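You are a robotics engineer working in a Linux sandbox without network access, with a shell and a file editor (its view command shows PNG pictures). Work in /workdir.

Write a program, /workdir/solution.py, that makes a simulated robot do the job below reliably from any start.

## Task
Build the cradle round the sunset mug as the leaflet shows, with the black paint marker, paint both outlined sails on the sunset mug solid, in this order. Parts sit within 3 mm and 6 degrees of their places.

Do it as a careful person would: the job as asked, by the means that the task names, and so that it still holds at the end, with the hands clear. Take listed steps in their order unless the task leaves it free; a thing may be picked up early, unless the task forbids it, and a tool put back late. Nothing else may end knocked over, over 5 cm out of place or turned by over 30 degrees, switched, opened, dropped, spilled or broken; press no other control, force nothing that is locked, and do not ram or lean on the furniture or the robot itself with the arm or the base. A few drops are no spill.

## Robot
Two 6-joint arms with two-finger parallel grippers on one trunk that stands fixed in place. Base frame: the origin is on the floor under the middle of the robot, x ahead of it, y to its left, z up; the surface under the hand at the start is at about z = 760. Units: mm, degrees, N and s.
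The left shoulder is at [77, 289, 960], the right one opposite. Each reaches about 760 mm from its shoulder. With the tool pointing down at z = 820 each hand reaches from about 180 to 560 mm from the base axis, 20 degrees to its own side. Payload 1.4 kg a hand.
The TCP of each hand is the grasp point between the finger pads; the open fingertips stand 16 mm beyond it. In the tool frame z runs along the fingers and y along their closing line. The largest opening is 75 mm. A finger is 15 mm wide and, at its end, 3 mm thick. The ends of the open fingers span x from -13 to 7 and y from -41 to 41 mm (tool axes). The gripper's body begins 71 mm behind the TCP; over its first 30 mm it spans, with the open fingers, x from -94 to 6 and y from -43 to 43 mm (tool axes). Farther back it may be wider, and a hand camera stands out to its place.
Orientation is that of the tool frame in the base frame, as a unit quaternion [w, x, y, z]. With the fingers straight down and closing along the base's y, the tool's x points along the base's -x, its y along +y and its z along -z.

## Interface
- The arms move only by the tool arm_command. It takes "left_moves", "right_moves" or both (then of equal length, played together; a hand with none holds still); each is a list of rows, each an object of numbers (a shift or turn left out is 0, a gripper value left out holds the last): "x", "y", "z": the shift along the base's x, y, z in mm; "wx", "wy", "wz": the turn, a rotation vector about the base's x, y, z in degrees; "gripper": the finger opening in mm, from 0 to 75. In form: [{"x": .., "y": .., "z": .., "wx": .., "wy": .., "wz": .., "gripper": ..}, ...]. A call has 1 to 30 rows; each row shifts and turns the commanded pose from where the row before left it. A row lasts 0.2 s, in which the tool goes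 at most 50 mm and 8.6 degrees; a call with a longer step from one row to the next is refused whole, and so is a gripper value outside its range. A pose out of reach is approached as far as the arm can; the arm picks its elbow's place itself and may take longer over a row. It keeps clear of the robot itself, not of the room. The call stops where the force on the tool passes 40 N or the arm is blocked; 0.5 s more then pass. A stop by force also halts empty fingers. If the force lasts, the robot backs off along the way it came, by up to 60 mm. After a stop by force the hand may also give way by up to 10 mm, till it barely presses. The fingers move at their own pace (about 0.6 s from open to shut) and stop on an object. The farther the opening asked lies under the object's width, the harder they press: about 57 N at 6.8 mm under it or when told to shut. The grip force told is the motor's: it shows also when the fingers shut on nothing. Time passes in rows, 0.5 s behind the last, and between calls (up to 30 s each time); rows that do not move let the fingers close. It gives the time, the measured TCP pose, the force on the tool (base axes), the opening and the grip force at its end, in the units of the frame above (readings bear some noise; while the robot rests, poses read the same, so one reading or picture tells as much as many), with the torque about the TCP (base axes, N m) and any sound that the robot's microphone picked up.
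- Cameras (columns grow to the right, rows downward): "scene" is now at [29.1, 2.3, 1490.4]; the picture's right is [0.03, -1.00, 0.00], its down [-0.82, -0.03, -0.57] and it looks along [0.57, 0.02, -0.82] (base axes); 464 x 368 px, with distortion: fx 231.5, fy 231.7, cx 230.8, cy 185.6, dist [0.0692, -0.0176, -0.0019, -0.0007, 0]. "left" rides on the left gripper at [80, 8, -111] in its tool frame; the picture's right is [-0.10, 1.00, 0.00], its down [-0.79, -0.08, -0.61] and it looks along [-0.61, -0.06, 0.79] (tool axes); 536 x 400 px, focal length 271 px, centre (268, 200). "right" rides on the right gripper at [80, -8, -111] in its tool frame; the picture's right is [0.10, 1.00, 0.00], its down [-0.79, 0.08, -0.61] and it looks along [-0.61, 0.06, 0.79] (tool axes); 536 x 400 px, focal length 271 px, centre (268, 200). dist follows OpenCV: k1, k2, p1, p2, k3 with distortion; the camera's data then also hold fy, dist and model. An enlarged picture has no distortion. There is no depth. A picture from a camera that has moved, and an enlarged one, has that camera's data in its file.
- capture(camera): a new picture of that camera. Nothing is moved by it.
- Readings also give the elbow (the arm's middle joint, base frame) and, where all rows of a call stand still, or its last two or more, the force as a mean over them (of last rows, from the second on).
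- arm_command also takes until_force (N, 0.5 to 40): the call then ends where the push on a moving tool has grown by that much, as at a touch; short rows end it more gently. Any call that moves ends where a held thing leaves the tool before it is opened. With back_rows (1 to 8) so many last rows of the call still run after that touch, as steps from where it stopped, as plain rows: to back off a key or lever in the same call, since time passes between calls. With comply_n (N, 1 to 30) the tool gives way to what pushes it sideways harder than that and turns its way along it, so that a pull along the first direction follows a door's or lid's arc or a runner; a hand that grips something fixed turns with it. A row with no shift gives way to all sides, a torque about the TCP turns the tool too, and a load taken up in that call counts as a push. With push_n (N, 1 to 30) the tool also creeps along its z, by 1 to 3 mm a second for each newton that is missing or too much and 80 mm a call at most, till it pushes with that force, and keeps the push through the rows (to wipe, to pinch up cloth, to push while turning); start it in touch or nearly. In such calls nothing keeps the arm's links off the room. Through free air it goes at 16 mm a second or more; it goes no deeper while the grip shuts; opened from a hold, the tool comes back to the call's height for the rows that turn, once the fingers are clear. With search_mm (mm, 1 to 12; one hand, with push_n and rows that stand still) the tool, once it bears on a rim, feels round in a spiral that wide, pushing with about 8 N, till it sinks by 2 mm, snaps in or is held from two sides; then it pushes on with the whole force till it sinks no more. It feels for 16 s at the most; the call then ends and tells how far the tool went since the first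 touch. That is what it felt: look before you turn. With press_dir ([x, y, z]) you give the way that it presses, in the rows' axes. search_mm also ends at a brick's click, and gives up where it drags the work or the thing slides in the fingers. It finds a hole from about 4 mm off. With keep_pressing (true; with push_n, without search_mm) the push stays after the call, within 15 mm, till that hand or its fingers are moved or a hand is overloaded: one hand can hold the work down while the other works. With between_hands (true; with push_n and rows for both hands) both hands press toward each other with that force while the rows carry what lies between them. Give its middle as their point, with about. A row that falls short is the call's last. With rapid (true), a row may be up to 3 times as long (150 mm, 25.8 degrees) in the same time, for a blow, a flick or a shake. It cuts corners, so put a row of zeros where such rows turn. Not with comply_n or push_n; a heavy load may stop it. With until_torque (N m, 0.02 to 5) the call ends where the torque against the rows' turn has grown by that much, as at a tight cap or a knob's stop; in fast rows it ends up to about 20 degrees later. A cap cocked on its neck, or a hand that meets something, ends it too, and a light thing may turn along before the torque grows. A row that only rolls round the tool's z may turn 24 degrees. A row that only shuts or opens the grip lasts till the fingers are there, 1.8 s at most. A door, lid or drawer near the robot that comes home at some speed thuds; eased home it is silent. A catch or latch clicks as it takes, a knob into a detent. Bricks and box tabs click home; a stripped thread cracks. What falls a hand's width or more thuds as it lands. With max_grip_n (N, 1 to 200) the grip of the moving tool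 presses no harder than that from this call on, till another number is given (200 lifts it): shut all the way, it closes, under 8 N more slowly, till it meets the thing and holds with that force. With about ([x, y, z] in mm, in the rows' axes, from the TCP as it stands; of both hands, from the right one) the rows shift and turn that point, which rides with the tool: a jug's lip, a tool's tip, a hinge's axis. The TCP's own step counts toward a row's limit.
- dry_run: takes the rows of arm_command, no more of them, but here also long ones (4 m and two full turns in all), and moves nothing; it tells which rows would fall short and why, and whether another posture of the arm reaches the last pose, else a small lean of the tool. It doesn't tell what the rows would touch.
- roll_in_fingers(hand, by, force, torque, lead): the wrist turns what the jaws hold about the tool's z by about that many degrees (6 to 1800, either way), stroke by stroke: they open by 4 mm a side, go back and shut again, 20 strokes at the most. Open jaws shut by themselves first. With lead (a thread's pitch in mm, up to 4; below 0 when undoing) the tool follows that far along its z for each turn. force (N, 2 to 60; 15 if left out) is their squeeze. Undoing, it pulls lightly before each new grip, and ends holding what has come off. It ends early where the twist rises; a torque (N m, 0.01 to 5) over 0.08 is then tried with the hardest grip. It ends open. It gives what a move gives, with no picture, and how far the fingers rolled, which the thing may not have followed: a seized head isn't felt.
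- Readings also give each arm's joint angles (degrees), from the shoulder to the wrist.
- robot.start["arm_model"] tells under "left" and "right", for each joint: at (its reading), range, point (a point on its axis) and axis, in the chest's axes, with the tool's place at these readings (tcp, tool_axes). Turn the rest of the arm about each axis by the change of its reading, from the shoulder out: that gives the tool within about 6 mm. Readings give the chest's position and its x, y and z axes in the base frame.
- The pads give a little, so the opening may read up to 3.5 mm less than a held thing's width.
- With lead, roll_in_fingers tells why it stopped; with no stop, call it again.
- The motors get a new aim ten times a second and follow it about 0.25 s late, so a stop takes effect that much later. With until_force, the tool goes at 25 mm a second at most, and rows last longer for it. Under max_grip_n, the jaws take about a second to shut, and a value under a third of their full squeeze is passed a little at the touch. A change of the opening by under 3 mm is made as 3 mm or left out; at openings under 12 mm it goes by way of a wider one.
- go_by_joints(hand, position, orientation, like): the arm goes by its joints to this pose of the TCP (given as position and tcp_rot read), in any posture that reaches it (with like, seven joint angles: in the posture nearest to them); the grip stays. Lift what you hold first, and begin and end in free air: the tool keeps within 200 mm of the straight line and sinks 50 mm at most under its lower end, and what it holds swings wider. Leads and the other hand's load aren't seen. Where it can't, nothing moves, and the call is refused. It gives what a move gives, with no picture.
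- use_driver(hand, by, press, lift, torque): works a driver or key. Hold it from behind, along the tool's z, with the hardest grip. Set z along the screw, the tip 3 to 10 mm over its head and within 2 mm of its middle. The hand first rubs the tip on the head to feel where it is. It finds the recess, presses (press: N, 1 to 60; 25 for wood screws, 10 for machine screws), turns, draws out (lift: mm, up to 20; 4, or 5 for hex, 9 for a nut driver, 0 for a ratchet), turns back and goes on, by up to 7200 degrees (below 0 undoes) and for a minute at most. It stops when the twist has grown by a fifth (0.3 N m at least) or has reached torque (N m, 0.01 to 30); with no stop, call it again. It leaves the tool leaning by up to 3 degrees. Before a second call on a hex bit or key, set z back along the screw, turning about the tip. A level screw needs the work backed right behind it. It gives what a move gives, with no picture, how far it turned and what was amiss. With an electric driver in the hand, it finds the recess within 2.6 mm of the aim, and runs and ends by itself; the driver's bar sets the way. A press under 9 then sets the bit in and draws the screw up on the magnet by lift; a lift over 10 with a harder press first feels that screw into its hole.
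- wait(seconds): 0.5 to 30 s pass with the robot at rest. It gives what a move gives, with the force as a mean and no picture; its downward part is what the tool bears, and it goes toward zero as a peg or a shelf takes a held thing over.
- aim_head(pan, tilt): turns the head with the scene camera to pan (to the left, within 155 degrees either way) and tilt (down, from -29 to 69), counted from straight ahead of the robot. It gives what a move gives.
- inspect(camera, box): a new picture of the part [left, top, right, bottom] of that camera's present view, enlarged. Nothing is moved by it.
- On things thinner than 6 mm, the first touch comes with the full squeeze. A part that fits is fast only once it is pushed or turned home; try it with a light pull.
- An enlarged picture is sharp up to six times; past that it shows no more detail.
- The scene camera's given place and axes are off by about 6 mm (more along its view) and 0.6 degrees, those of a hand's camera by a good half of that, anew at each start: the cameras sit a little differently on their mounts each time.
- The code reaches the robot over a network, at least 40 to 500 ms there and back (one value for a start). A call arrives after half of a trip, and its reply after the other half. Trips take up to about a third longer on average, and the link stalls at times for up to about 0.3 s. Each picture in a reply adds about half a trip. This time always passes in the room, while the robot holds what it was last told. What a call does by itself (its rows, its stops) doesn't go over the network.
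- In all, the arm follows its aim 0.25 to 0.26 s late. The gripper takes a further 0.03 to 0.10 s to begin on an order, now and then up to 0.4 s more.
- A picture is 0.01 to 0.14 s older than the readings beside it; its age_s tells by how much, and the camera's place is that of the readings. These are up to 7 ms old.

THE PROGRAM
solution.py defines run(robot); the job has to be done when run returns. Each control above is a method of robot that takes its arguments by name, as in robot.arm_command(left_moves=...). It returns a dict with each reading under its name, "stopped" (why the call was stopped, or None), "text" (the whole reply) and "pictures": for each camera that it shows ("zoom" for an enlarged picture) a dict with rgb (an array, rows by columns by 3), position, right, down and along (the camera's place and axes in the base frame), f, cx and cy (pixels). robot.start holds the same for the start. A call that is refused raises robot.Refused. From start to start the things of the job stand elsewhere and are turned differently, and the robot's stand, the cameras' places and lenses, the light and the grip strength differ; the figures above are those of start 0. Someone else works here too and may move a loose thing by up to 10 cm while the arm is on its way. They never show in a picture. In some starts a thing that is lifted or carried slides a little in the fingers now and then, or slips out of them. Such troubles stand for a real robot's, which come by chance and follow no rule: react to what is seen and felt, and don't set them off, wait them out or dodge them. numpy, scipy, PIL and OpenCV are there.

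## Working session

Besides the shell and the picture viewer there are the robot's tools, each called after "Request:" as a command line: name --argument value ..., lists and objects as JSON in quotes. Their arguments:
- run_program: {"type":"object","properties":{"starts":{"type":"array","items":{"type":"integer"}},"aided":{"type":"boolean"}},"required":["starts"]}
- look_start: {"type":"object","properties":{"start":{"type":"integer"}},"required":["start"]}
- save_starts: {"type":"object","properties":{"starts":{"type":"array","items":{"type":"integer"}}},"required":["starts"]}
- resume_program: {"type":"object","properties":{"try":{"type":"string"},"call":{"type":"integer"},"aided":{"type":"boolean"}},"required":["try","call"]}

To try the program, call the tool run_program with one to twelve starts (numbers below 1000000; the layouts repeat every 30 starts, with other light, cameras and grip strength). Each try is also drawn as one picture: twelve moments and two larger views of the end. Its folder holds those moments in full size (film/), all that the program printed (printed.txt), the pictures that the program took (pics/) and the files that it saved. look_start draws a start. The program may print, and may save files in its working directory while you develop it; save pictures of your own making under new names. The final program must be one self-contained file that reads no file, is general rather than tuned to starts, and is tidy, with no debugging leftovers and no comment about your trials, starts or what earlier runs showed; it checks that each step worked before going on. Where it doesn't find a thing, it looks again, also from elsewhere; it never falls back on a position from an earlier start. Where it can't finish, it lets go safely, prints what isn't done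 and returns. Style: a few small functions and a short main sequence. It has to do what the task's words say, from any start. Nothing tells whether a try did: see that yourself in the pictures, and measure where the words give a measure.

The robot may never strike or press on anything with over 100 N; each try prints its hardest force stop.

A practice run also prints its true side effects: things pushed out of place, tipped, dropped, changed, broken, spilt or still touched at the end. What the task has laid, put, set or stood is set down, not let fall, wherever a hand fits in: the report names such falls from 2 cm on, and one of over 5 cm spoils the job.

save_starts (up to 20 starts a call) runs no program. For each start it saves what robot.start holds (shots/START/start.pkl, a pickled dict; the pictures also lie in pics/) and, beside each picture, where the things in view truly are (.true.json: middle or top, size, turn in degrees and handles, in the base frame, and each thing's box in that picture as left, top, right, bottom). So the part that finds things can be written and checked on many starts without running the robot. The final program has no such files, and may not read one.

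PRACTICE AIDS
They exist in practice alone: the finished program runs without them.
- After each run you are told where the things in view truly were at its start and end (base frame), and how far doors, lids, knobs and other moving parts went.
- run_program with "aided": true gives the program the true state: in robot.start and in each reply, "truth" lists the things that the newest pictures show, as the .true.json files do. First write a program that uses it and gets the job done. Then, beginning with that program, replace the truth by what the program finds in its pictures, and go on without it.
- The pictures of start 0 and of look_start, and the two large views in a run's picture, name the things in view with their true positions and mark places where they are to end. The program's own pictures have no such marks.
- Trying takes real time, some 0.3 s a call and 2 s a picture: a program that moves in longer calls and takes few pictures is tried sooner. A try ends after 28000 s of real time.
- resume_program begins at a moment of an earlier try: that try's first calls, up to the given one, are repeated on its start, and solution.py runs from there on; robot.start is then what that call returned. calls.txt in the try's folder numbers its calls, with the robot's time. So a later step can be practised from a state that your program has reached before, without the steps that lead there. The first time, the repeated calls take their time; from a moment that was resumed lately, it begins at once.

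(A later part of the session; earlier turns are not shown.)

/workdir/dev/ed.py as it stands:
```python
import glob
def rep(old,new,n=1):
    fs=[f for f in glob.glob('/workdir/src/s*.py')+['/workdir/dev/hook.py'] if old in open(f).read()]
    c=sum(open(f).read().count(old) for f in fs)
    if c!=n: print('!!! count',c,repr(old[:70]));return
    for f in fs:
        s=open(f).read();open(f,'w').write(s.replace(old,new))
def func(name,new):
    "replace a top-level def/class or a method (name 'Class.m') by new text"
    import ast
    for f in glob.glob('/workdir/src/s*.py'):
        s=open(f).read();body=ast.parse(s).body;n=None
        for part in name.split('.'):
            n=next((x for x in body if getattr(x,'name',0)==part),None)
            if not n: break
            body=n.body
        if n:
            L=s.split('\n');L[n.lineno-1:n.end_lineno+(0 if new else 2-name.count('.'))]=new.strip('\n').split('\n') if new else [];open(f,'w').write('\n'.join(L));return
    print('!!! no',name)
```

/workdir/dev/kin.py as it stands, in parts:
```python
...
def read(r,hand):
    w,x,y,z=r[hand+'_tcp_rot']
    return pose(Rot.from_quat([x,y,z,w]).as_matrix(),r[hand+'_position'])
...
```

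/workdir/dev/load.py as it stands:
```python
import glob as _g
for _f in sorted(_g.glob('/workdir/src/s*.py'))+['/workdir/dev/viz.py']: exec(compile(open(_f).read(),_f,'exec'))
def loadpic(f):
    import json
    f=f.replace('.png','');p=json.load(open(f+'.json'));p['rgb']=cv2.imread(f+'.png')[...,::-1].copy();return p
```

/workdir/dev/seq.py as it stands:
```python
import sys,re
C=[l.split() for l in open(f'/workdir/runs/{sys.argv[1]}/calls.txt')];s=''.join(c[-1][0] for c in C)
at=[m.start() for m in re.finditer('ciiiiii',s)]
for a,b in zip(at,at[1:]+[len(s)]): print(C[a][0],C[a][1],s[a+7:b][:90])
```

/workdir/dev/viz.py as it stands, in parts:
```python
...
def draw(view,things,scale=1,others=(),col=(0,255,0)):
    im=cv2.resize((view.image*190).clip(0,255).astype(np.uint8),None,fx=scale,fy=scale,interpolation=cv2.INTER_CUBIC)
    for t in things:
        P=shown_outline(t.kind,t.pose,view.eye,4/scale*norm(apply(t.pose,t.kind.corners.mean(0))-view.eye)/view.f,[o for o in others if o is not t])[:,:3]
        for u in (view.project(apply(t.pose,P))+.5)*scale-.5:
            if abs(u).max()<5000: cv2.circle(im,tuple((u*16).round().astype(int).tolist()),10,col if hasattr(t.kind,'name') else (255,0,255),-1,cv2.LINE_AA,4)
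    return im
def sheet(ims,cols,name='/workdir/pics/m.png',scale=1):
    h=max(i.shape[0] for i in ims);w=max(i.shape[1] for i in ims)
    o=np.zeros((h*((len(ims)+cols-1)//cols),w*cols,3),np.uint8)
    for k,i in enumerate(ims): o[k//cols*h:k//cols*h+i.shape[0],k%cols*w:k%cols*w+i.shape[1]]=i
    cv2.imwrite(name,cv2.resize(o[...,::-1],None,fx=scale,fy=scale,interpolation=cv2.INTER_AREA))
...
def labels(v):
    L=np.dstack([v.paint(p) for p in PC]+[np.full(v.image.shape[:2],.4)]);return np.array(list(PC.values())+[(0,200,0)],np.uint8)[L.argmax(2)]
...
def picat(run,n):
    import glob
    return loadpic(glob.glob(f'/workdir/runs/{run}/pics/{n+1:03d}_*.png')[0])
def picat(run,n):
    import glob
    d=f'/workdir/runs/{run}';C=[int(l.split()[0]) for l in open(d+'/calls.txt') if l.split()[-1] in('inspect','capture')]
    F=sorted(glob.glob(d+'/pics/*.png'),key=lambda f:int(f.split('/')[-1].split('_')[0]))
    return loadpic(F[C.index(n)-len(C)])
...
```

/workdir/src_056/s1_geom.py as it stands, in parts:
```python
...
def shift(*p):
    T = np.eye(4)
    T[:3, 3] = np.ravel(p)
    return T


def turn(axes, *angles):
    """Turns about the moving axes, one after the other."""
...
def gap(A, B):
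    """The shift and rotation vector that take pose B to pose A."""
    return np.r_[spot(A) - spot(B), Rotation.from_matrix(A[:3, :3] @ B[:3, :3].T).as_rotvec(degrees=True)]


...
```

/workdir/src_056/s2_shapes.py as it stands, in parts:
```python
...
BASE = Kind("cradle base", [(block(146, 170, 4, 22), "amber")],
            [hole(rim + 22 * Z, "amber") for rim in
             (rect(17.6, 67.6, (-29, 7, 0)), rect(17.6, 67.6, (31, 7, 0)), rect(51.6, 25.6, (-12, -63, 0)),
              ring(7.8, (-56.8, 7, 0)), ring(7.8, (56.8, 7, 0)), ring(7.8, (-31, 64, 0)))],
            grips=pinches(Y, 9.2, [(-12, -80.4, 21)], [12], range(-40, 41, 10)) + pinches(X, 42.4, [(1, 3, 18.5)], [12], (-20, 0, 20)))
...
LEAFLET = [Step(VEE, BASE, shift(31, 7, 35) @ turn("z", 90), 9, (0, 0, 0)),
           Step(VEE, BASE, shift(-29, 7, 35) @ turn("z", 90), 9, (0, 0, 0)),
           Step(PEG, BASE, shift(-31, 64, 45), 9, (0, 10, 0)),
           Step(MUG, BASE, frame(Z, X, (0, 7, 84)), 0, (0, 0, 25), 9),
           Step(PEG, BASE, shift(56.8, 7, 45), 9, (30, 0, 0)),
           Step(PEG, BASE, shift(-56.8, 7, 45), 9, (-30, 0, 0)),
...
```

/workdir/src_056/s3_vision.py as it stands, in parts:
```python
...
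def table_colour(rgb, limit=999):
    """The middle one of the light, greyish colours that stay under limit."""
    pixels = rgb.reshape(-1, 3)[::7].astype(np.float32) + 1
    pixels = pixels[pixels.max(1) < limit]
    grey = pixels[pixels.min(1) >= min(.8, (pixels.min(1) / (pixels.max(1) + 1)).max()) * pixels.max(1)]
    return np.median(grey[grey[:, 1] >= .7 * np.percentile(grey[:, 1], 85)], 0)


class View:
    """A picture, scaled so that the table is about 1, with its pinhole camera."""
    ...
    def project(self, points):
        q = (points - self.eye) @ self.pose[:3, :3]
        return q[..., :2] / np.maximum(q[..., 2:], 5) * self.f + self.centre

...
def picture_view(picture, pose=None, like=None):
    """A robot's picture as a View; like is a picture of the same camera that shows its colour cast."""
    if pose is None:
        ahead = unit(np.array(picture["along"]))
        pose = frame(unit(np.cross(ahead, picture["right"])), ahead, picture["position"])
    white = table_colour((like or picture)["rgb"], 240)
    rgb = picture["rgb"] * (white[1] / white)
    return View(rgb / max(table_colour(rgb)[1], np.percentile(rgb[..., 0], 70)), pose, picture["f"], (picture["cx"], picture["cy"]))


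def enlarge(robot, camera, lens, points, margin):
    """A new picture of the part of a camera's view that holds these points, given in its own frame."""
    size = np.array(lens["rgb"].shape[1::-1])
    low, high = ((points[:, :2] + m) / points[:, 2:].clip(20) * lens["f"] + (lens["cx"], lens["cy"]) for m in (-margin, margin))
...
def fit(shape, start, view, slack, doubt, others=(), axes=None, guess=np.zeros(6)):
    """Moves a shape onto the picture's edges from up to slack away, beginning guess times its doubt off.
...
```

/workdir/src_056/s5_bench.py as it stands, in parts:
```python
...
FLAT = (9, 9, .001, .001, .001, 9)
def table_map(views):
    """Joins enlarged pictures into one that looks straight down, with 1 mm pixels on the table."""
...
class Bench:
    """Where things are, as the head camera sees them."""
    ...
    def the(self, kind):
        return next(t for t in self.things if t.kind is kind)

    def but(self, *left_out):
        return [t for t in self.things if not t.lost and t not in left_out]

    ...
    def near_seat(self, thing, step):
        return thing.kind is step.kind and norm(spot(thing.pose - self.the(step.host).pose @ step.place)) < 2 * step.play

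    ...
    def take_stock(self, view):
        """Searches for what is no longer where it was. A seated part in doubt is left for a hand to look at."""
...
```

Request:
run_program --starts '[218,219,220,221,222,223,224,241]'

```text
start 218: the program ran to its end; ended at 1793 s after 1124 calls; force stops 0; side effects: none; picture: runs/056_start218/film.png
truly, at the start (base frame, mm): vee block middle [427.0, 141.0, 792.0], turned -87.0 degrees; vee block middle [479.0, 143.0, 792.0], turned -87.0 degrees; stop peg middle [457.0, 64.0, 802.0], turned -87.0 degrees; stop peg middle [459.0, 20.0, 802.0], turned -87.0 degrees; stop peg middle [461.0, -24.0, 802.0], turned -87.0 degrees; hand rest middle [457.0, 228.0, 803.0], turned -2.0 degrees; cork pad middle [384.0, 292.0, 772.0], turned -14.0 degrees; sunset mug middle [590.0, -115.0, 792.0], turned -83.0 degrees; black paint marker middle [454.0, -196.0, 766.0], turned 163.0 degrees; hair dryer middle [553.0, 455.0, 789.0], turned -152.0 degrees; small ware board middle [454.0, 124.0, 770.0], turned -87.0 degrees; hair dryer switch middle [598.0, 446.0, 805.0], slid to -0.0 (shut 0.0, open 16.0); cradle base middle [575.0, -305.0, 771.0], turned -90.0 degrees
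truly, at the end (base frame, mm): vee block middle [397.0, -233.0, 795.0], turned -174.0 degrees; vee block middle [403.0, -292.0, 795.0], turned 6.0 degrees; stop peg middle [406.0, -320.0, 805.0], turned -95.0 degrees; stop peg middle [392.0, -207.0, 805.0], turned -140.0 degrees; stop peg middle [346.0, -300.0, 805.0], turned -114.0 degrees; hand rest middle [470.0, -267.0, 806.0], turned 6.0 degrees; cork pad middle [469.0, -267.0, 842.0], turned 6.0 degrees; sunset mug middle [379.0, -266.0, 844.0], turned 6.0 degrees; black paint marker middle [335.0, -482.0, 766.0], turned -30.0 degrees; test tile middle [480.0, -640.0, 763.0], turned -82.0 degrees; sponge middle [460.0, -800.0, 776.0]; hair dryer middle [553.0, 455.0, 789.0], turned -152.0 degrees; cradle base middle [406.0, -263.0, 771.0], turned 6.0 degrees; cap of the black marker middle [580.0, -489.0, 766.0], turned -46.0 degrees
truly, parts that move: hair dryer switch slides from 0 (shut) to 16 (open) mm: -0 at the start, -0 to -0 on the way, -0 at the end; wheel head turns from 0 (shut) to 360 (open) degrees: -0 at the start, -0 to -0 on the way, -0 at the end; nib of the black marker slides from 0 (shut) to 3 (open) mm: -0 at the start, -0 to 0.6 on the way, -0 at the end
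The cradle is built and both sails are painted solid.

start 219: the program ran to its end; ended at 2259 s after 1485 calls; force stops 0; side effects: none; picture: runs/056_start219/film.png
truly, at the start (base frame, mm): vee block middle [426.0, 159.0, 792.0], turned -89.0 degrees; vee block middle [478.0, 160.0, 792.0], turned -89.0 degrees; stop peg middle [454.0, 82.0, 802.0], turned -89.0 degrees; stop peg middle [454.0, 38.0, 802.0], turned -89.0 degrees; stop peg middle [455.0, -6.0, 802.0], turned -89.0 degrees; hand rest middle [374.0, 249.0, 793.0], turned 29.0 degrees; cork pad middle [449.0, 295.0, 781.0], turned -89.0 degrees; sunset mug middle [590.0, -115.0, 792.0], turned -83.0 degrees; black paint marker middle [434.0, -165.0, 766.0], turned 164.0 degrees; hair dryer middle [553.0, 455.0, 789.0], turned -152.0 degrees; small ware board middle [452.0, 142.0, 770.0], turned -89.0 degrees; hair dryer switch middle [598.0, 446.0, 805.0], slid to -0.0 (shut 0.0, open 16.0); cradle base middle [575.0, -305.0, 771.0], turned -90.0 degrees
truly, at the end (base frame, mm): vee block middle [401.0, -251.0, 795.0], turned -178.0 degrees; vee block middle [403.0, -311.0, 795.0], turned 2.0 degrees; stop peg middle [402.0, -339.0, 805.0], turned 17.0 degrees; stop peg middle [399.0, -225.0, 805.0], turned 72.0 degrees; stop peg middle [345.0, -315.0, 805.0], turned -115.0 degrees; hand rest middle [472.0, -291.0, 806.0], turned 1.0 degrees; cork pad middle [471.0, -291.0, 842.0], turned 2.0 degrees; sunset mug middle [381.0, -281.0, 844.0], turned 2.0 degrees; black paint marker middle [339.0, -498.0, 766.0], turned -60.0 degrees; test tile middle [480.0, -640.0, 763.0], turned -82.0 degrees; hair dryer middle [553.0, 455.0, 789.0], turned -152.0 degrees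; sponge middle [460.0, -800.0, 776.0]; cradle base middle [408.0, -282.0, 771.0], turned 2.0 degrees; cap of the black marker middle [567.0, -456.0, 766.0], turned -44.0 degrees
truly, parts that move: hair dryer switch slides from 0 (shut) to 16 (open) mm: -0 at the start, -0 to -0 on the way, -0 at the end; wheel head turns from 0 (shut) to 360 (open) degrees: -0 at the start, -0 to -0 on the way, -0 at the end; nib of the black marker slides from 0 (shut) to 3 (open) mm: -0 at the start, -0 to -0 on the way, -0 at the end
The cradle is built and both sails are painted solid.

start 220: the program ran to its end; ended at 3010 s after 1654 calls; force stops 0; side effects: none; picture: runs/056_start220/film.png
truly, at the start (base frame, mm): vee block middle [416.0, 232.0, 792.0], turned -89.0 degrees; vee block middle [468.0, 233.0, 792.0], turned -89.0 degrees; stop peg middle [444.0, 154.0, 802.0], turned -89.0 degrees; stop peg middle [445.0, 110.0, 802.0], turned -89.0 degrees; stop peg middle [446.0, 66.0, 802.0], turned -89.0 degrees; hand rest middle [402.0, 435.0, 793.0], turned -28.0 degrees; cork pad middle [401.0, 332.0, 781.0], turned 164.0 degrees; sunset mug middle [590.0, -15.0, 792.0], turned -83.0 degrees; black paint marker middle [444.0, -94.0, 766.0], turned 160.0 degrees; small ware board middle [443.0, 214.0, 770.0], turned -89.0 degrees; wheel head middle [615.0, 300.0, 816.0], turned to -0.0 degrees (shut 0.0, open 360.0); banding wheel middle [615.0, 300.0, 780.0], turned -90.0 degrees; cradle base middle [575.0, -205.0, 771.0], turned -90.0 degrees
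truly, at the end (base frame, mm): vee block middle [387.0, -262.0, 795.0], turned 177.0 degrees; vee block middle [384.0, -321.0, 795.0], turned -3.0 degrees; stop peg middle [381.0, -349.0, 805.0], turned 165.0 degrees; stop peg middle [387.0, -236.0, 805.0], turned 142.0 degrees; stop peg middle [327.0, -321.0, 805.0], turned -123.0 degrees; hand rest middle [454.0, -308.0, 806.0], turned -3.0 degrees; cork pad middle [454.0, -309.0, 842.0], turned 177.0 degrees; sunset mug middle [364.0, -292.0, 844.0], turned -3.0 degrees; black paint marker middle [326.0, -520.0, 766.0], turned 149.0 degrees; test tile middle [480.0, -540.0, 763.0], turned -82.0 degrees; sponge middle [460.0, -700.0, 776.0]; cradle base middle [392.0, -293.0, 771.0], turned -3.0 degrees; hair dryer middle [553.0, 555.0, 789.0], turned -152.0 degrees; hair dryer switch middle [598.0, 546.0, 805.0], slid to -0.0 (shut 0.0, open 16.0)
truly, parts that move: wheel head turns from 0 (shut) to 360 (open) degrees: -0 at the start, -0 to -0 on the way, -0 at the end; hair dryer switch slides from 0 (shut) to 16 (open) mm: -0 at the start, -0 to -0 on the way, -0 at the end; nib of the black marker slides from 0 (shut) to 3 (open) mm: -0 at the start, -0 to 0.2 on the way, -0 at the end
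The cradle is built and both sails are painted solid.

start 221: the program ran to its end; ended at 955 s after 651 calls; force stops 0; side effects: none; picture: runs/056_start221/film.png
truly, at the start (base frame, mm): vee block middle [421.0, 133.0, 792.0], turned -86.0 degrees; vee block middle [473.0, 136.0, 792.0], turned -86.0 degrees; stop peg middle [452.0, 57.0, 802.0], turned -86.0 degrees; stop peg middle [454.0, 13.0, 802.0], turned -86.0 degrees; stop peg middle [457.0, -31.0, 802.0], turned -86.0 degrees; hand rest middle [442.0, 211.0, 803.0], turned -86.0 degrees; cork pad middle [403.0, 340.0, 771.0], turned 163.0 degrees; sunset mug middle [590.0, -115.0, 792.0], turned -83.0 degrees; black paint marker middle [450.0, -216.0, 766.0], turned 157.0 degrees; small ware board middle [448.0, 117.0, 770.0], turned -86.0 degrees; hair dryer middle [553.0, 455.0, 789.0], turned -152.0 degrees; hair dryer switch middle [598.0, 446.0, 805.0], slid to -0.0 (shut 0.0, open 16.0)
truly, at the end (base frame, mm): vee block middle [406.0, -283.0, 795.0], turned 177.0 degrees; vee block middle [403.0, -343.0, 795.0], turned -3.0 degrees; stop peg middle [451.0, 57.0, 802.0], turned -86.0 degrees; stop peg middle [454.0, 13.0, 802.0], turned -86.0 degrees; stop peg middle [345.0, -342.0, 805.0], turned -114.0 degrees; hand rest middle [442.0, 212.0, 803.0], turned -86.0 degrees; cork pad middle [403.0, 340.0, 771.0], turned 163.0 degrees; sunset mug middle [383.0, -312.0, 844.0], turned -3.0 degrees; black paint marker middle [328.0, -531.0, 766.0], turned -30.0 degrees; test tile middle [480.0, -640.0, 763.0], turned -82.0 degrees; hair dryer middle [553.0, 455.0, 789.0], turned -152.0 degrees; cradle base middle [411.0, -315.0, 771.0], turned -3.0 degrees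; sponge middle [460.0, -800.0, 776.0]; cap of the black marker middle [547.0, -521.0, 766.0], turned -51.0 degrees
truly, parts that move: hair dryer switch slides from 0 (shut) to 16 (open) mm: -0 at the start, -0 to -0 on the way, -0 at the end; wheel head turns from 0 (shut) to 360 (open) degrees: -0 at the start, -0 to -0 on the way, -0 at the end; nib of the black marker slides from 0 (shut) to 3 (open) mm: -0 at the start, -0 to -0 on the way, -0 at the end
Trying again: the cradle base is not where it was
Trying again: the cradle base is not where it was
Trying again: no cradle base in sight
Trying again: the cradle base is not where it was
Trying again: no cradle base in sight
Trying again: no cradle base in sight
Trying again: no cradle base in sight
Trying again: no cradle base in sight
Trying again: no cradle base in sight
Trying again: no cradle base in sight
Trying again: no cradle base in sight
Trying again: no cradle base in sight
Trying again: no cradle base in sight
Trying again: no cradle base in sight
Trying again: no cradle base in sight
Trying again: no cradle base in sight
Trying again: no cradle base in sight
Trying again: no cradle base in sight
Trying again: no cradle base in sight
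Trying again: no cradle base in sight
Trying again: no cradle base in sight
Trying again: no cradle base in sight
Trying again: no cradle base in sight
Trying again: no cradle base in sight
Trying again: no cradle base in sight
Trying again: no cradle base in sight
Trying again: no cradle base in sight
Trying again: no cradle base in sight
Trying again: no cradle base in sight
Trying again: no cradle base in sight
Trying again: no cradle base in sight
Trying again: no cradle base in sight
Trying again: no cradle base in sight
Trying again: no cradle base in sight
Trying again: no cradle base in sight
Trying again: no cradle base in sight
Trying again: no cradle base in sight
Trying again: no cradle base in sight
Trying again: no cradle base in sight
Trying again: no cradle base in sight
Trying again: no cradle base in sight
Trying again: no cradle base in sight
Trying again: no cradle base in sight
Trying again: no cradle base in sight
Trying again: no cradle base in sight
Trying again: no cradle base in sight
Trying again: no cradle base in sight
Trying again: no cradle base in sight
Trying again: no cradle base in sight
Trying again: no cradle base in sight
Trying again: no cradle base in sight
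Not done: the cradle is not complete and the sails are not painted (no cradle base in sight).

start 222: the program ran to its end; ended at 2383 s after 1747 calls; force stops 0; side effects: none; picture: runs/056_start222/film.png
truly, at the start (base frame, mm): vee block middle [469.0, 188.0, 792.0], turned -90.0 degrees; vee block middle [521.0, 188.0, 792.0], turned -90.0 degrees; stop peg middle [495.0, 110.0, 802.0], turned -90.0 degrees; stop peg middle [495.0, 66.0, 802.0], turned -90.0 degrees; stop peg middle [495.0, 22.0, 802.0], turned -90.0 degrees; hand rest middle [539.0, 57.0, 803.0], turned 18.0 degrees; cork pad middle [426.0, 369.0, 771.0], turned -145.0 degrees; sunset mug middle [640.0, -65.0, 792.0], turned -83.0 degrees; black paint marker middle [435.0, -152.0, 766.0], turned 165.0 degrees; small ware board middle [495.0, 170.0, 770.0], turned -90.0 degrees; wheel head middle [665.0, 250.0, 816.0], turned to -0.0 degrees (shut 0.0, open 360.0); banding wheel middle [665.0, 250.0, 780.0], turned -90.0 degrees
truly, at the end (base frame, mm): vee block middle [376.0, -260.0, 795.0], turned 177.0 degrees; vee block middle [374.0, -320.0, 795.0], turned -3.0 degrees; stop peg middle [371.0, -348.0, 805.0], turned -149.0 degrees; stop peg middle [377.0, -234.0, 805.0], turned 81.0 degrees; stop peg middle [317.0, -319.0, 805.0], turned -140.0 degrees; hand rest middle [444.0, -306.0, 806.0], turned -3.0 degrees; cork pad middle [444.0, -306.0, 842.0], turned -3.0 degrees; sunset mug middle [354.0, -290.0, 844.0], turned -3.0 degrees; black paint marker middle [321.0, -521.0, 766.0], turned 150.0 degrees; cradle base middle [382.0, -291.0, 771.0], turned -3.0 degrees; test tile middle [530.0, -590.0, 763.0], turned -82.0 degrees; sponge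 middle [510.0, -750.0, 776.0]
truly, parts that move: wheel head turns from 0 (shut) to 360 (open) degrees: -0 at the start, -0 to -0 on the way, -0 at the end; hair dryer switch slides from 0 (shut) to 16 (open) mm: -0 at the start, -0 to -0 on the way, -0 at the end; nib of the black marker slides from 0 (shut) to 3 (open) mm: -0 at the start, -0 to -0 on the way, -0 at the end
The cradle is built and both sails are painted solid.

start 223: the program ran to its end; ended at 2343 s after 1798 calls; force stops 0; side effects: none; picture: runs/056_start223/film.png
truly, at the start (base frame, mm): vee block middle [417.0, 148.0, 792.0], turned -88.0 degrees; vee block middle [468.0, 150.0, 792.0], turned -88.0 degrees; stop peg middle [445.0, 71.0, 802.0], turned -88.0 degrees; stop peg middle [447.0, 27.0, 802.0], turned -88.0 degrees; stop peg middle [449.0, -17.0, 802.0], turned -88.0 degrees; hand rest middle [440.0, 226.0, 803.0], turned -88.0 degrees; cork pad middle [391.0, 298.0, 781.0], turned 4.0 degrees; sunset mug middle [590.0, -115.0, 792.0], turned -83.0 degrees; black paint marker middle [446.0, -178.0, 766.0], turned 156.0 degrees; small ware board middle [443.0, 131.0, 770.0], turned -88.0 degrees; wheel head middle [615.0, 200.0, 816.0], turned to -0.0 degrees (shut 0.0, open 360.0); banding wheel middle [615.0, 200.0, 780.0], turned -90.0 degrees; cradle base middle [575.0, -305.0, 771.0], turned -90.0 degrees
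truly, at the end (base frame, mm): vee block middle [399.0, -266.0, 795.0], turned -5.0 degrees; vee block middle [393.0, -326.0, 795.0], turned -5.0 degrees; stop peg middle [390.0, -354.0, 805.0], turned -107.0 degrees; stop peg middle [401.0, -240.0, 805.0], turned 64.0 degrees; stop peg middle [336.0, -323.0, 805.0], turned -126.0 degrees; hand rest middle [464.0, -316.0, 806.0], turned -5.0 degrees; cork pad middle [464.0, -316.0, 842.0], turned -5.0 degrees; sunset mug middle [375.0, -295.0, 844.0], turned -6.0 degrees; black paint marker middle [334.0, -517.0, 766.0], turned 148.0 degrees; test tile middle [480.0, -640.0, 763.0], turned -82.0 degrees; cradle base middle [403.0, -298.0, 771.0], turned -5.0 degrees; hair dryer middle [553.0, 455.0, 789.0], turned -152.0 degrees; cap of the black marker middle [537.0, -484.0, 766.0], turned -52.0 degrees; sponge middle [460.0, -800.0, 776.0]; hair dryer switch middle [598.0, 446.0, 805.0], slid to -0.0 (shut 0.0, open 16.0)
truly, parts that move: wheel head turns from 0 (shut) to 360 (open) degrees: -0 at the start, -0 to -0 on the way, -0 at the end; hair dryer switch slides from 0 (shut) to 16 (open) mm: -0 at the start, -0 to -0 on the way, -0 at the end; nib of the black marker slides from 0 (shut) to 3 (open) mm: -0 at the start, -0 to 1 on the way, -0 at the end
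Trying again: the black paint marker is not seen where it should be
The cradle is built and both sails are painted solid.

start 224: the program ran to its end; ended at 2449 s after 1497 calls; force stops 0; side effects: none; picture: runs/056_start224/film.png
truly, at the start (base frame, mm): vee block middle [410.0, 229.0, 792.0], turned -89.0 degrees; vee block middle [462.0, 230.0, 792.0], turned -89.0 degrees; stop peg middle [437.0, 151.0, 802.0], turned -89.0 degrees; stop peg middle [438.0, 107.0, 802.0], turned -89.0 degrees; stop peg middle [439.0, 63.0, 802.0], turned -89.0 degrees; hand rest middle [435.0, 306.0, 803.0], turned -89.0 degrees; cork pad middle [378.0, 407.0, 771.0], turned 108.0 degrees; sunset mug middle [590.0, -15.0, 792.0], turned -83.0 degrees; black paint marker middle [481.0, -124.0, 766.0], turned 146.0 degrees; small ware board middle [436.0, 211.0, 770.0], turned -89.0 degrees; cradle base middle [575.0, -205.0, 771.0], turned -90.0 degrees; hair dryer middle [553.0, 555.0, 789.0], turned -152.0 degrees; hair dryer switch middle [598.0, 546.0, 805.0], slid to -0.0 (shut 0.0, open 16.0)
truly, at the end (base frame, mm): vee block middle [398.0, -232.0, 795.0], turned -178.0 degrees; vee block middle [401.0, -292.0, 795.0], turned 2.0 degrees; stop peg middle [402.0, -320.0, 805.0], turned -24.0 degrees; stop peg middle [397.0, -206.0, 805.0], turned 143.0 degrees; stop peg middle [344.0, -296.0, 805.0], turned -103.0 degrees; hand rest middle [470.0, -272.0, 806.0], turned -178.0 degrees; cork pad middle [470.0, -272.0, 842.0], turned 2.0 degrees; sunset mug middle [379.0, -264.0, 844.0], turned 2.0 degrees; black paint marker middle [344.0, -479.0, 766.0], turned -30.0 degrees; test tile middle [480.0, -540.0, 763.0], turned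 -82.0 degrees; sponge middle [460.0, -700.0, 776.0]; cap of the black marker middle [518.0, -441.0, 766.0], turned -62.0 degrees; hair dryer middle [553.0, 555.0, 789.0], turned -152.0 degrees; cradle base middle [407.0, -263.0, 771.0], turned 2.0 degrees; hair dryer switch middle [598.0, 546.0, 805.0], slid to -0.0 (shut 0.0, open 16.0)
truly, parts that move: hair dryer switch slides from 0 (shut) to 16 (open) mm: -0 at the start, -0 to -0 on the way, -0 at the end; nib of the black marker slides from 0 (shut) to 3 (open) mm: -0 at the start, -0 to -0 on the way, -0 at the end; wheel head turns from 0 (shut) to 360 (open) degrees: -0 at the start, -0 to -0 on the way, -0 at the end
Trying again: the fingers missed the black paint marker
The cradle is built and both sails are painted solid.

start 241: the program ran to its end; ended at 2812 s after 1461 calls; force stops 0; side effects: none; picture: runs/056_start241/film.png
truly, at the start (base frame, mm): vee block middle [471.0, 106.0, 792.0], turned -91.0 degrees; vee block middle [523.0, 106.0, 792.0], turned -91.0 degrees; stop peg middle [496.0, 28.0, 802.0], turned -91.0 degrees; stop peg middle [496.0, -16.0, 802.0], turned -91.0 degrees; stop peg middle [496.0, -60.0, 802.0], turned -91.0 degrees; hand rest middle [429.0, 163.0, 793.0], turned 14.0 degrees; cork pad middle [574.0, 219.0, 773.0], turned -15.0 degrees; sunset mug middle [640.0, -165.0, 792.0], turned -83.0 degrees; black paint marker middle [527.0, -244.0, 766.0], turned 139.0 degrees; hair dryer middle [603.0, 405.0, 789.0], turned -152.0 degrees; cradle base middle [625.0, -355.0, 771.0], turned -90.0 degrees; small ware board middle [497.0, 88.0, 770.0], turned -91.0 degrees; hair dryer switch middle [648.0, 396.0, 805.0], slid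 to -0.0 (shut 0.0, open 16.0)
truly, at the end (base frame, mm): vee block middle [398.0, -265.0, 795.0], turned 179.0 degrees; vee block middle [396.0, -325.0, 795.0], turned 179.0 degrees; stop peg middle [395.0, -353.0, 805.0], turned -148.0 degrees; stop peg middle [398.0, -239.0, 805.0], turned 72.0 degrees; stop peg middle [339.0, -325.0, 805.0], turned -118.0 degrees; hand rest middle [467.0, -309.0, 806.0], turned -2.0 degrees; cork pad middle [466.0, -309.0, 842.0], turned -2.0 degrees; sunset mug middle [376.0, -294.0, 844.0], turned -1.0 degrees; black paint marker middle [341.0, -510.0, 766.0], turned 150.0 degrees; cap of the black marker middle [528.0, -563.0, 766.0], turned -69.0 degrees; cradle base middle [404.0, -296.0, 771.0], turned -1.0 degrees; test tile middle [530.0, -690.0, 763.0], turned -82.0 degrees
truly, parts that move: hair dryer switch slides from 0 (shut) to 16 (open) mm: -0 at the start, -0 to -0 on the way, -0 at the end; wheel head turns from 0 (shut) to 360 (open) degrees: -0 at the start, -0 to -0 on the way, -0 at the end; nib of the black marker slides from 0 (shut) to 3 (open) mm: -0 at the start, -0 to -0 on the way, -0 at the end
The cradle is built and both sails are painted solid.
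```

```bash
cd /workdir/dev; python seq.py 056_start221 | head -18; cat > t89.py <<'E'
exec(open('load.py').read())
import sys
run='056_start221'
C=[(int(l.split()[0]),l.split()[-1]) for l in open(f'/workdir/runs/{run}/calls.txt')]
caps=[n for i,(n,k) in enumerate(C) if k=='capture' and all(c[1]=='inspect' for c in C[i+1:i+7])]
mp=lambda c:table_map([picture_view(picat(run,k)) for k in range(c+1,c+7)])
ims=[];l=[]
for c in caps[6:11]:
    v=mp(c);ims.append(draw(v,[],scale=1.2)[370:670,950:1250]);l.append(cv2.resize(labels(v),None,fx=1.2,fy=1.2)[370:670,950:1250])
sheet(ims+l,5)
E
python t89.py
```

```text
4 12.0 aaiaaaiaaiaaiaaaaaiaaaiaaaaaa
40 121.8 aiaaiaaaaaaaaaa
62 167.2 aiaaiaaaaaaaaaaa
85 218.2 aiaaiaaaaaaaa
105 261.6 aia
115 277.8 aia
125 293.8 
132 299.5 aia
142 315.7 
149 321.6 aaiaaiaaaaiaaaaiiaiiaiiaciaciaciaaaaaiia
196 438.9 aaiaaiaaaiaiaaaaaaa
222 502.9 aaiaaiaaaiaaaiiaiiaaaaaiiaa
256 583.9 aiaaiaaaiaiiaiiaiiaaaaaiia
289 653.7 aiaaiaaaaaaiaaiiaiiaiiaiiaaaaaiiaa
330 756.1 
337 760.6 
344 765.4 
351 769.8 
```

View /workdir/pics/m.png

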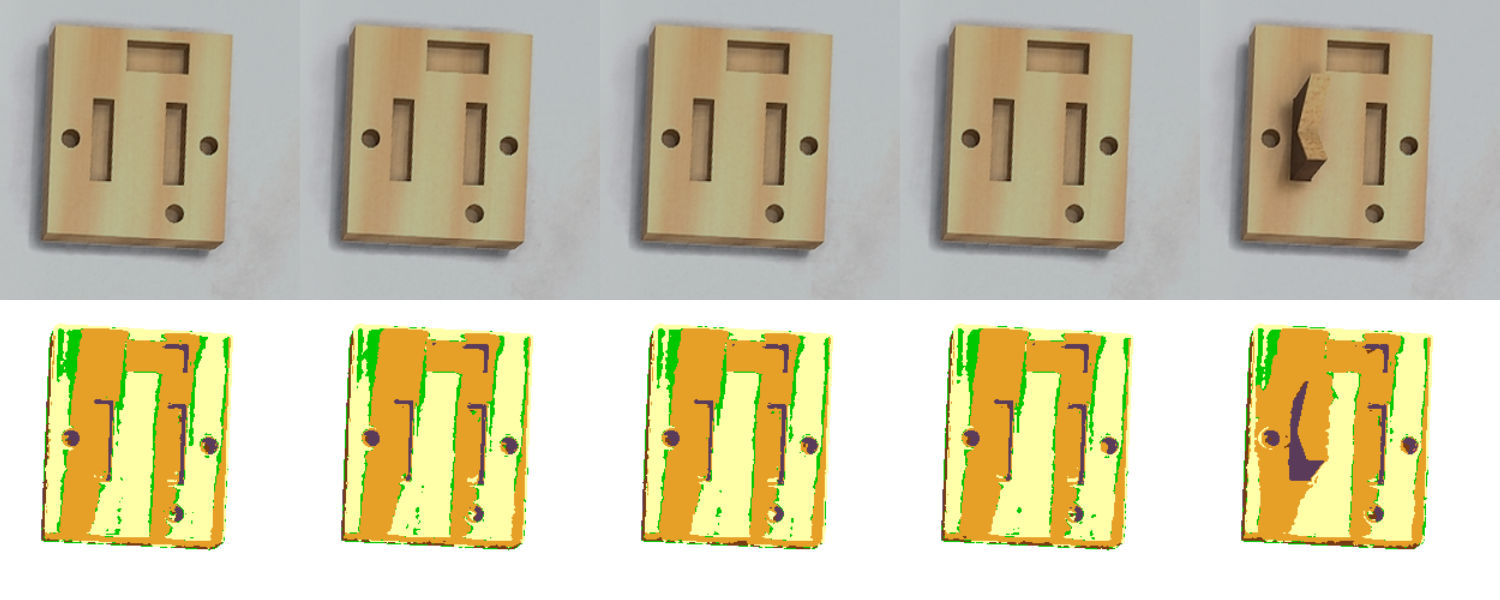

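```bash
cd /workdir/dev; cat > t90.py <<'E'
exec(open('load.py').read())
run='056_start221';ims=[]
for n in (125,126,127,128,129,331):
    p=picat(run,n);r=p['rgb'];print(n,table_colour(r,240),table_colour(r),(r>=250).mean((0,1)));ims.append(r)
sheet(ims,3)
r=ims[1];v=picture_view(picat(run,126))
for xy in((400,-310),(420,-330),(420,-285),(360,-300),(440,-370)):
    u=v.project(np.array([*xy,782.])).astype(int);print(xy,r[u[1],u[0]],v.image[u[1],u[0]],[t[u[1],u[0]].round(2) for t in v.tones])
E
python t90.py
```

```text
125 [203.5 201.  199. ] [253. 253. 252.] [0.37 0.34 0.33]
126 [223.  218.  217.5] [256. 255. 255.] [0.77 0.64 0.61]
127 [216. 212. 211.] [251. 247. 248.] [0.4  0.34 0.36]
128 [196. 194. 195.] [231. 228. 231.] [0.14 0.11 0.18]
129 [212. 206. 204.] [256. 255. 255.] [0.73 0.63 0.6 ]
331 [220. 215. 215.] [256. 255. 255.] [0.71 0.65 0.62]
(400, -310) [251 221 161] [0.96 0.87 0.63] [np.float32(70.46), np.float32(0.31), np.float32(0.01)]
(420, -330) [187 152 115] [0.72 0.6  0.45] [np.float32(54.56), np.float32(0.31), np.float32(-0.27)]
(420, -285) [252 231 173] [0.97 0.91 0.68] [np.float32(76.76), np.float32(0.28), np.float32(0.01)]
(360, -300) [251 235 176] [0.96 0.92 0.69] [np.float32(80.12), np.float32(0.27), np.float32(0.01)]
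(440, -370) [253 214 155] [0.97 0.84 0.61] [np.float32(65.79), np.float32(0.31), np.float32(0.0)]
```

View /workdir/pics/m.png

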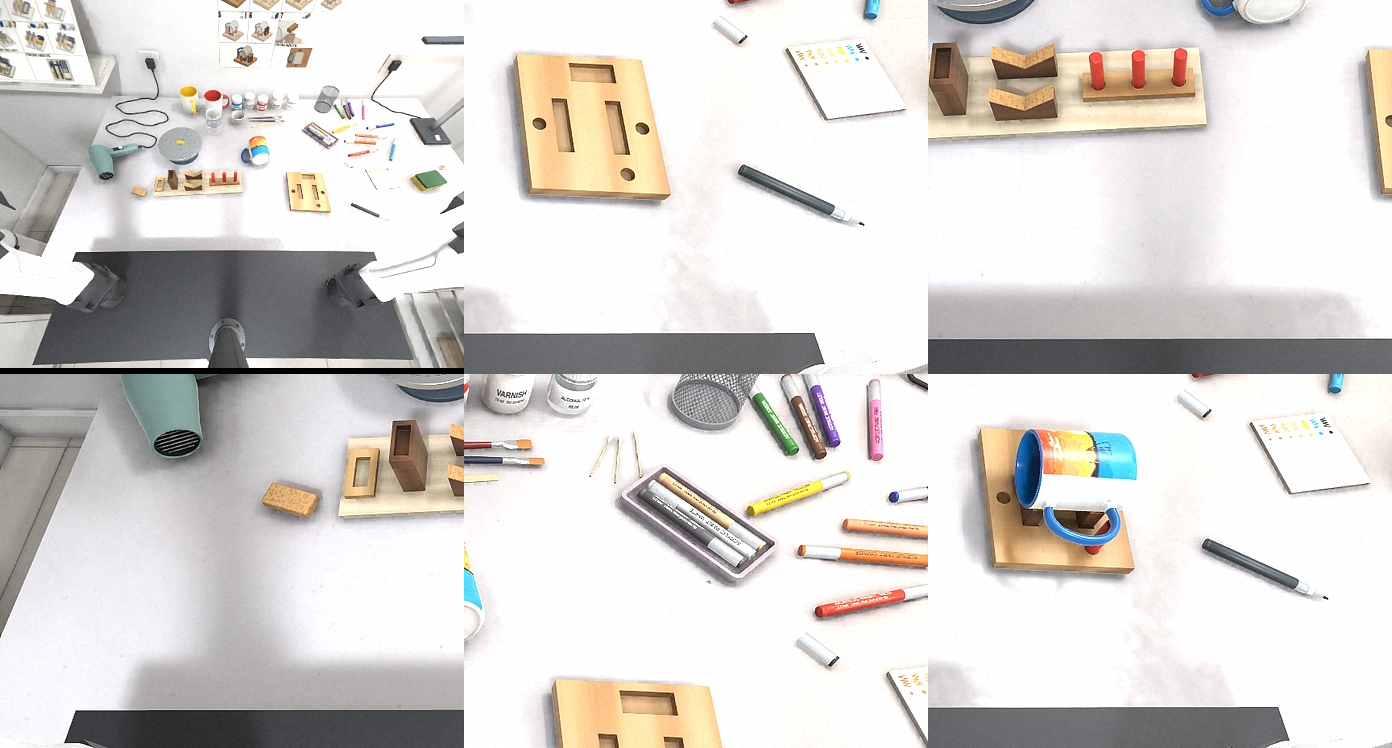

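```bash
cd /workdir/dev; cat > t91.py <<'E'
exec(open('load.py').read())
import glob
seen={};
for d in sorted(glob.glob('/workdir/runs/0[3-5]*_start*')):
    st=d.split('start')[1];f=d+'/pics/009_zoom.png'
    if st in seen or not glob.glob(f): continue
    r=loadpic(f)['rgb']
    if r.shape[1]!=464: continue
    hs=[loadpic(g)['rgb'] for g in sorted(glob.glob(d+'/pics/0[1-9]*_zoom.png'))];hs=[h for h in hs if h.shape[1]==536]
    def wood(r):
        r=r.reshape(-1,3).astype(float)+1;m=(r[:,1]/r[:,2]>1.22)&(r[:,0]/r[:,1]<1.4)&(r[:,0]>=r[:,1])&(r[:,1]/r[:,2]<1.7)
        return np.percentile(r[m,1],85) if m.sum()>2000 else 0
    seen[st]=(round(wood(r)),round(float((r[...,1]>=250).mean()),2),round(max([wood(h) for h in hs]+[0])))
L=sorted(seen.items(),key=lambda k:-k[1][0]);print(len(L),L[:14],L[-4:]);print(sorted(seen.items(),key=lambda k:-k[1][2])[:8])
E
python t91.py
```

```text
81 [('80', (224, 0.49, 167)), ('82', (202, 0.01, 169)), ('109', (197, 0.01, 183)), ('221', (197, 0.11, 185)), ('159', (191, 0.0, 200)), ('148', (189, 0.0, 188)), ('88', (188, 0.0, 171)), ('9', (186, 0.0, 197)), ('111', (186, 0.0, 198)), ('85', (186, 0.0, 188)), ('139', (186, 0.0, 184)), ('144', (185, 0.0, 171)), ('60', (184, 0.0, 192)), ('222', (184, 0.0, 170))] [('65', (141, 0.0, 175)), ('224', (140, 0.0, 163)), ('214', (139, 0.0, 169)), ('34', (131, 0.0, 172))]
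[('71', (170, 0.0, 219)), ('103', (169, 0.0, 217)), ('123', (144, 0.0, 216)), ('81', (181, 0.0, 211)), ('133', (174, 0.0, 208)), ('137', (166, 0.0, 208)), ('218', (180, 0.0, 207)), ('135', (162, 0.0, 206))]
```

```bash
cd /workdir/dev; cat >> viz.py <<'E'
def surveys(run):
    C=[(int(l.split()[0]),l.split()[-1]) for l in open(f'/workdir/runs/{run}/calls.txt')]
    return [n for i,(n,k) in enumerate(C[:-6]) if k=='capture' and all(c[1]=='inspect' for c in C[i+1:i+7])]
E
cat > t91.py <<'E'
exec(open('load.py').read())
import glob
seen={};
for d in sorted(glob.glob('/workdir/runs/0[4-5]*_start*')):
    st=d.split('start')[1];run=d.split('/')[-1]
    if st in seen: continue
    try: r=picat(run,surveys(run)[4]+1)['rgb']
    except Exception: continue
    R=r.reshape(-1,3).astype(float)+1;m=(R[:,1]/R[:,2]>1.22)&(R[:,0]/R[:,1]<1.4)&(R[:,0]>=R[:,1])&(R[:,1]/R[:,2]<1.7)
    if m.sum()>500: seen[st]=(round(np.percentile(R[m,1],85)),round(float((r[...,1]>=250).mean()),2))
L=sorted(seen.items(),key=lambda k:-k[1][0]);print(len(L),L[:14],L[-4:]);g=np.log([v[0] for k,v in L]);print(np.exp(g.mean()),g.std())
E
python t91.py
```

```text
77 [('221', (238, 0.65)), ('220', (234, 0.53)), ('80', (215, 0.54)), ('82', (211, 0.19)), ('93', (209, 0.15)), ('109', (203, 0.07)), ('142', (203, 0.06)), ('77', (200, 0.05)), ('159', (200, 0.05)), ('88', (199, 0.05)), ('213', (198, 0.05)), ('85', (195, 0.03)), ('111', (194, 0.03)), ('139', (194, 0.03))] [('31', (157, 0.0)), ('200', (153, 0.0)), ('214', (151, 0.0)), ('34', (134, 0.0))]
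182.2556201923615 0.08710448212988245
```

```bash
cd /workdir/dev; cat > e56.py <<'E'
from ed import *
rep("""    rgb = picture["rgb"] * (white[1] / white)
    return View(rgb / max(table_colour(rgb)[1], np.percentile(rgb[..., 0], 70)), pose, picture["f"], (picture["cx"], picture["cy"]))
""","""    rgb = picture["rgb"] * (white[1] / white)
    rgb /= max(table_colour(rgb)[1], np.percentile(rgb[..., 0], 70))
    r, g, b = cv2.split(rgb)
    as_in_wood = g * np.minimum(g / (b + .01), 1.5) ** .6  # red is the first to burn out
    rgb[..., 0] += np.maximum(as_in_wood - r, 0) * np.clip((picture["rgb"][..., 0] - 238.) / 8, 0, 1)
    return View(rgb, pose, picture["f"], (picture["cx"], picture["cy"]))
""")
E
PYTHONPATH=. python e56.py; cat > t92.py <<'E'
import sys
exec(open('load.py').read().replace('/src/','/'+sys.argv[1]+'/'))
gain=float(sys.argv[2]);ims=[]
def G(p): p['rgb']=(p['rgb']*gain).clip(0,255).astype(np.uint8);return p
for run in sys.argv[3:]:
    caps=surveys(run)[:16];b=Bench(None)
    for c in caps:
        v=table_map([picture_view(G(picat(run,k))) for k in range(c+1,c+7)])
        if run.endswith('221') and c==105: b.the(BASE).pose=shift(400,-310,760)@turn('z',88)
        b.take_stock(v)
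        for s in LEAFLET:
            for t in b.but():
                if b.near_seat(t,s): t.seat=s
        B=b.the(BASE)
        print(c,gap(B.pose,np.eye(4))[[0,1,5]].round(),' '.join('LOST' if t.lost else '%.2f'%fit(t.kind,t.pose,v,5,FLAT,b.but(t))[1].mean() for t in b.things))
        if c in (caps[0],caps[-1]): ims+=[draw(v,b.but()+b.clutter)[100:620,150:1200],labels(v)[100:620,150:1200]]
sheet(ims,2,scale=.8)
E
python t92.py src_056 1 056_start221; python t92.py src 1 056_start221
```

```text
4 [ 572. -289.   -0.] 0.58 0.81 0.52 1.00 1.00 1.00 0.76 0.76 0.85 0.94 0.95
40 [ 572. -289.   -0.] 0.54 0.75 0.52 1.00 1.00 1.00 0.75 0.76 0.84 0.94 0.94
62 [ 530. -319.   -1.] 0.45 0.75 0.51 1.00 0.97 1.00 0.77 0.76 0.85 0.94 0.92
85 [ 478. -314.   -6.] 0.45 0.75 0.51 1.00 1.00 1.00 0.75 0.76 0.84 0.94 0.92
105 [ 397. -326.  177.] 0.21 0.74 0.52 1.00 0.97 1.00 0.76 0.75 0.84 0.94 0.92
115 [ 397. -326.  177.] 0.22 0.75 0.52 1.00 1.00 1.00 0.74 0.76 0.85 0.97 0.92
125 [ 397. -326.  177.] LOST 0.77 0.52 1.00 1.00 1.00 0.74 0.76 0.83 0.94 0.92
132 [ 397. -323.  177.] 0.21 0.76 0.51 1.00 0.97 1.00 0.75 0.75 0.84 0.97 0.92
142 [ 397. -323.  177.] LOST 0.74 0.52 1.00 1.00 1.00 0.75 0.76 0.85 0.94 0.92
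149 [ 407. -294.   92.] 0.28 0.74 0.51 1.00 1.00 1.00 0.74 0.76 0.85 0.97 0.94
196 [ 407. -293.   91.] 0.23 0.70 0.52 1.00 1.00 1.00 0.00 0.00 0.85 0.97 0.92
222 [ 407. -293.   91.] 0.25 0.67 0.52 1.00 1.00 1.00 0.00 0.00 0.88 0.94 0.91
256 [ 410. -298.   87.] 0.43 0.66 0.51 1.00 1.00 1.00 0.00 0.00 0.88 0.97 0.92
289 [ 407. -292.   92.] 0.26 0.65 0.52 0.97 1.00 1.00 0.00 0.00 0.88 0.97 0.92
330 [ 407. -292.   92.] LOST 0.65 0.78 0.97 0.82 1.00 0.00 0.00 0.88 0.97 0.94
337 [ 407. -292.   92.] LOST 0.65 0.79 0.97 0.82 1.00 0.00 0.00 0.87 0.94 0.94
4 [ 571. -288.   -1.] 0.72 0.83 0.52 1.00 0.97 1.00 0.76 0.76 0.85 0.94 0.95
40 [ 571. -288.   -1.] 0.72 0.82 0.52 1.00 1.00 1.00 0.73 0.76 0.84 0.94 0.94
62 [ 529. -319.   -1.] 0.71 0.82 0.51 1.00 1.00 1.00 0.77 0.76 0.85 0.94 0.94
85 [ 478. -314.   -6.] 0.69 0.82 0.51 1.00 1.00 1.00 0.75 0.76 0.84 0.94 0.94
105 [ 409. -299.   87.] 0.70 0.81 0.51 1.00 1.00 1.00 0.76 0.75 0.84 0.94 0.94
115 [ 409. -299.   87.] 0.69 0.82 0.52 1.00 1.00 1.00 0.75 0.76 0.85 0.97 0.92
125 [ 409. -299.   87.] 0.72 0.84 0.51 1.00 1.00 1.00 0.74 0.76 0.83 0.94 0.92
132 [ 409. -299.   87.] 0.69 0.82 0.51 1.00 1.00 1.00 0.75 0.76 0.84 0.97 0.94
142 [ 409. -299.   87.] 0.70 0.81 0.52 1.00 1.00 1.00 0.75 0.76 0.85 0.94 0.94
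149 [ 409. -299.   87.] 0.70 0.81 0.51 1.00 1.00 1.00 0.75 0.76 0.85 0.97 0.92
196 [ 409. -299.   87.] 0.63 0.83 0.52 1.00 1.00 1.00 0.00 0.00 0.85 0.97 0.94
222 [ 409. -299.   87.] 0.65 0.80 0.52 1.00 1.00 1.00 0.00 0.00 0.88 0.94 0.91
256 [ 409. -299.   87.] 0.61 0.81 0.51 1.00 1.00 1.00 0.00 0.00 0.88 0.97 0.92
289 [ 409. -299.   87.] 0.58 0.81 0.52 0.97 1.00 1.00 0.00 0.00 0.88 0.97 0.92
330 [ 409. -299.   87.] 0.73 0.79 0.82 0.97 0.69 1.00 0.00 0.00 0.88 0.97 0.94
337 [ 410. -300.   87.] 0.70 0.81 0.82 0.97 0.69 1.00 0.00 0.00 0.87 0.94 0.94
```

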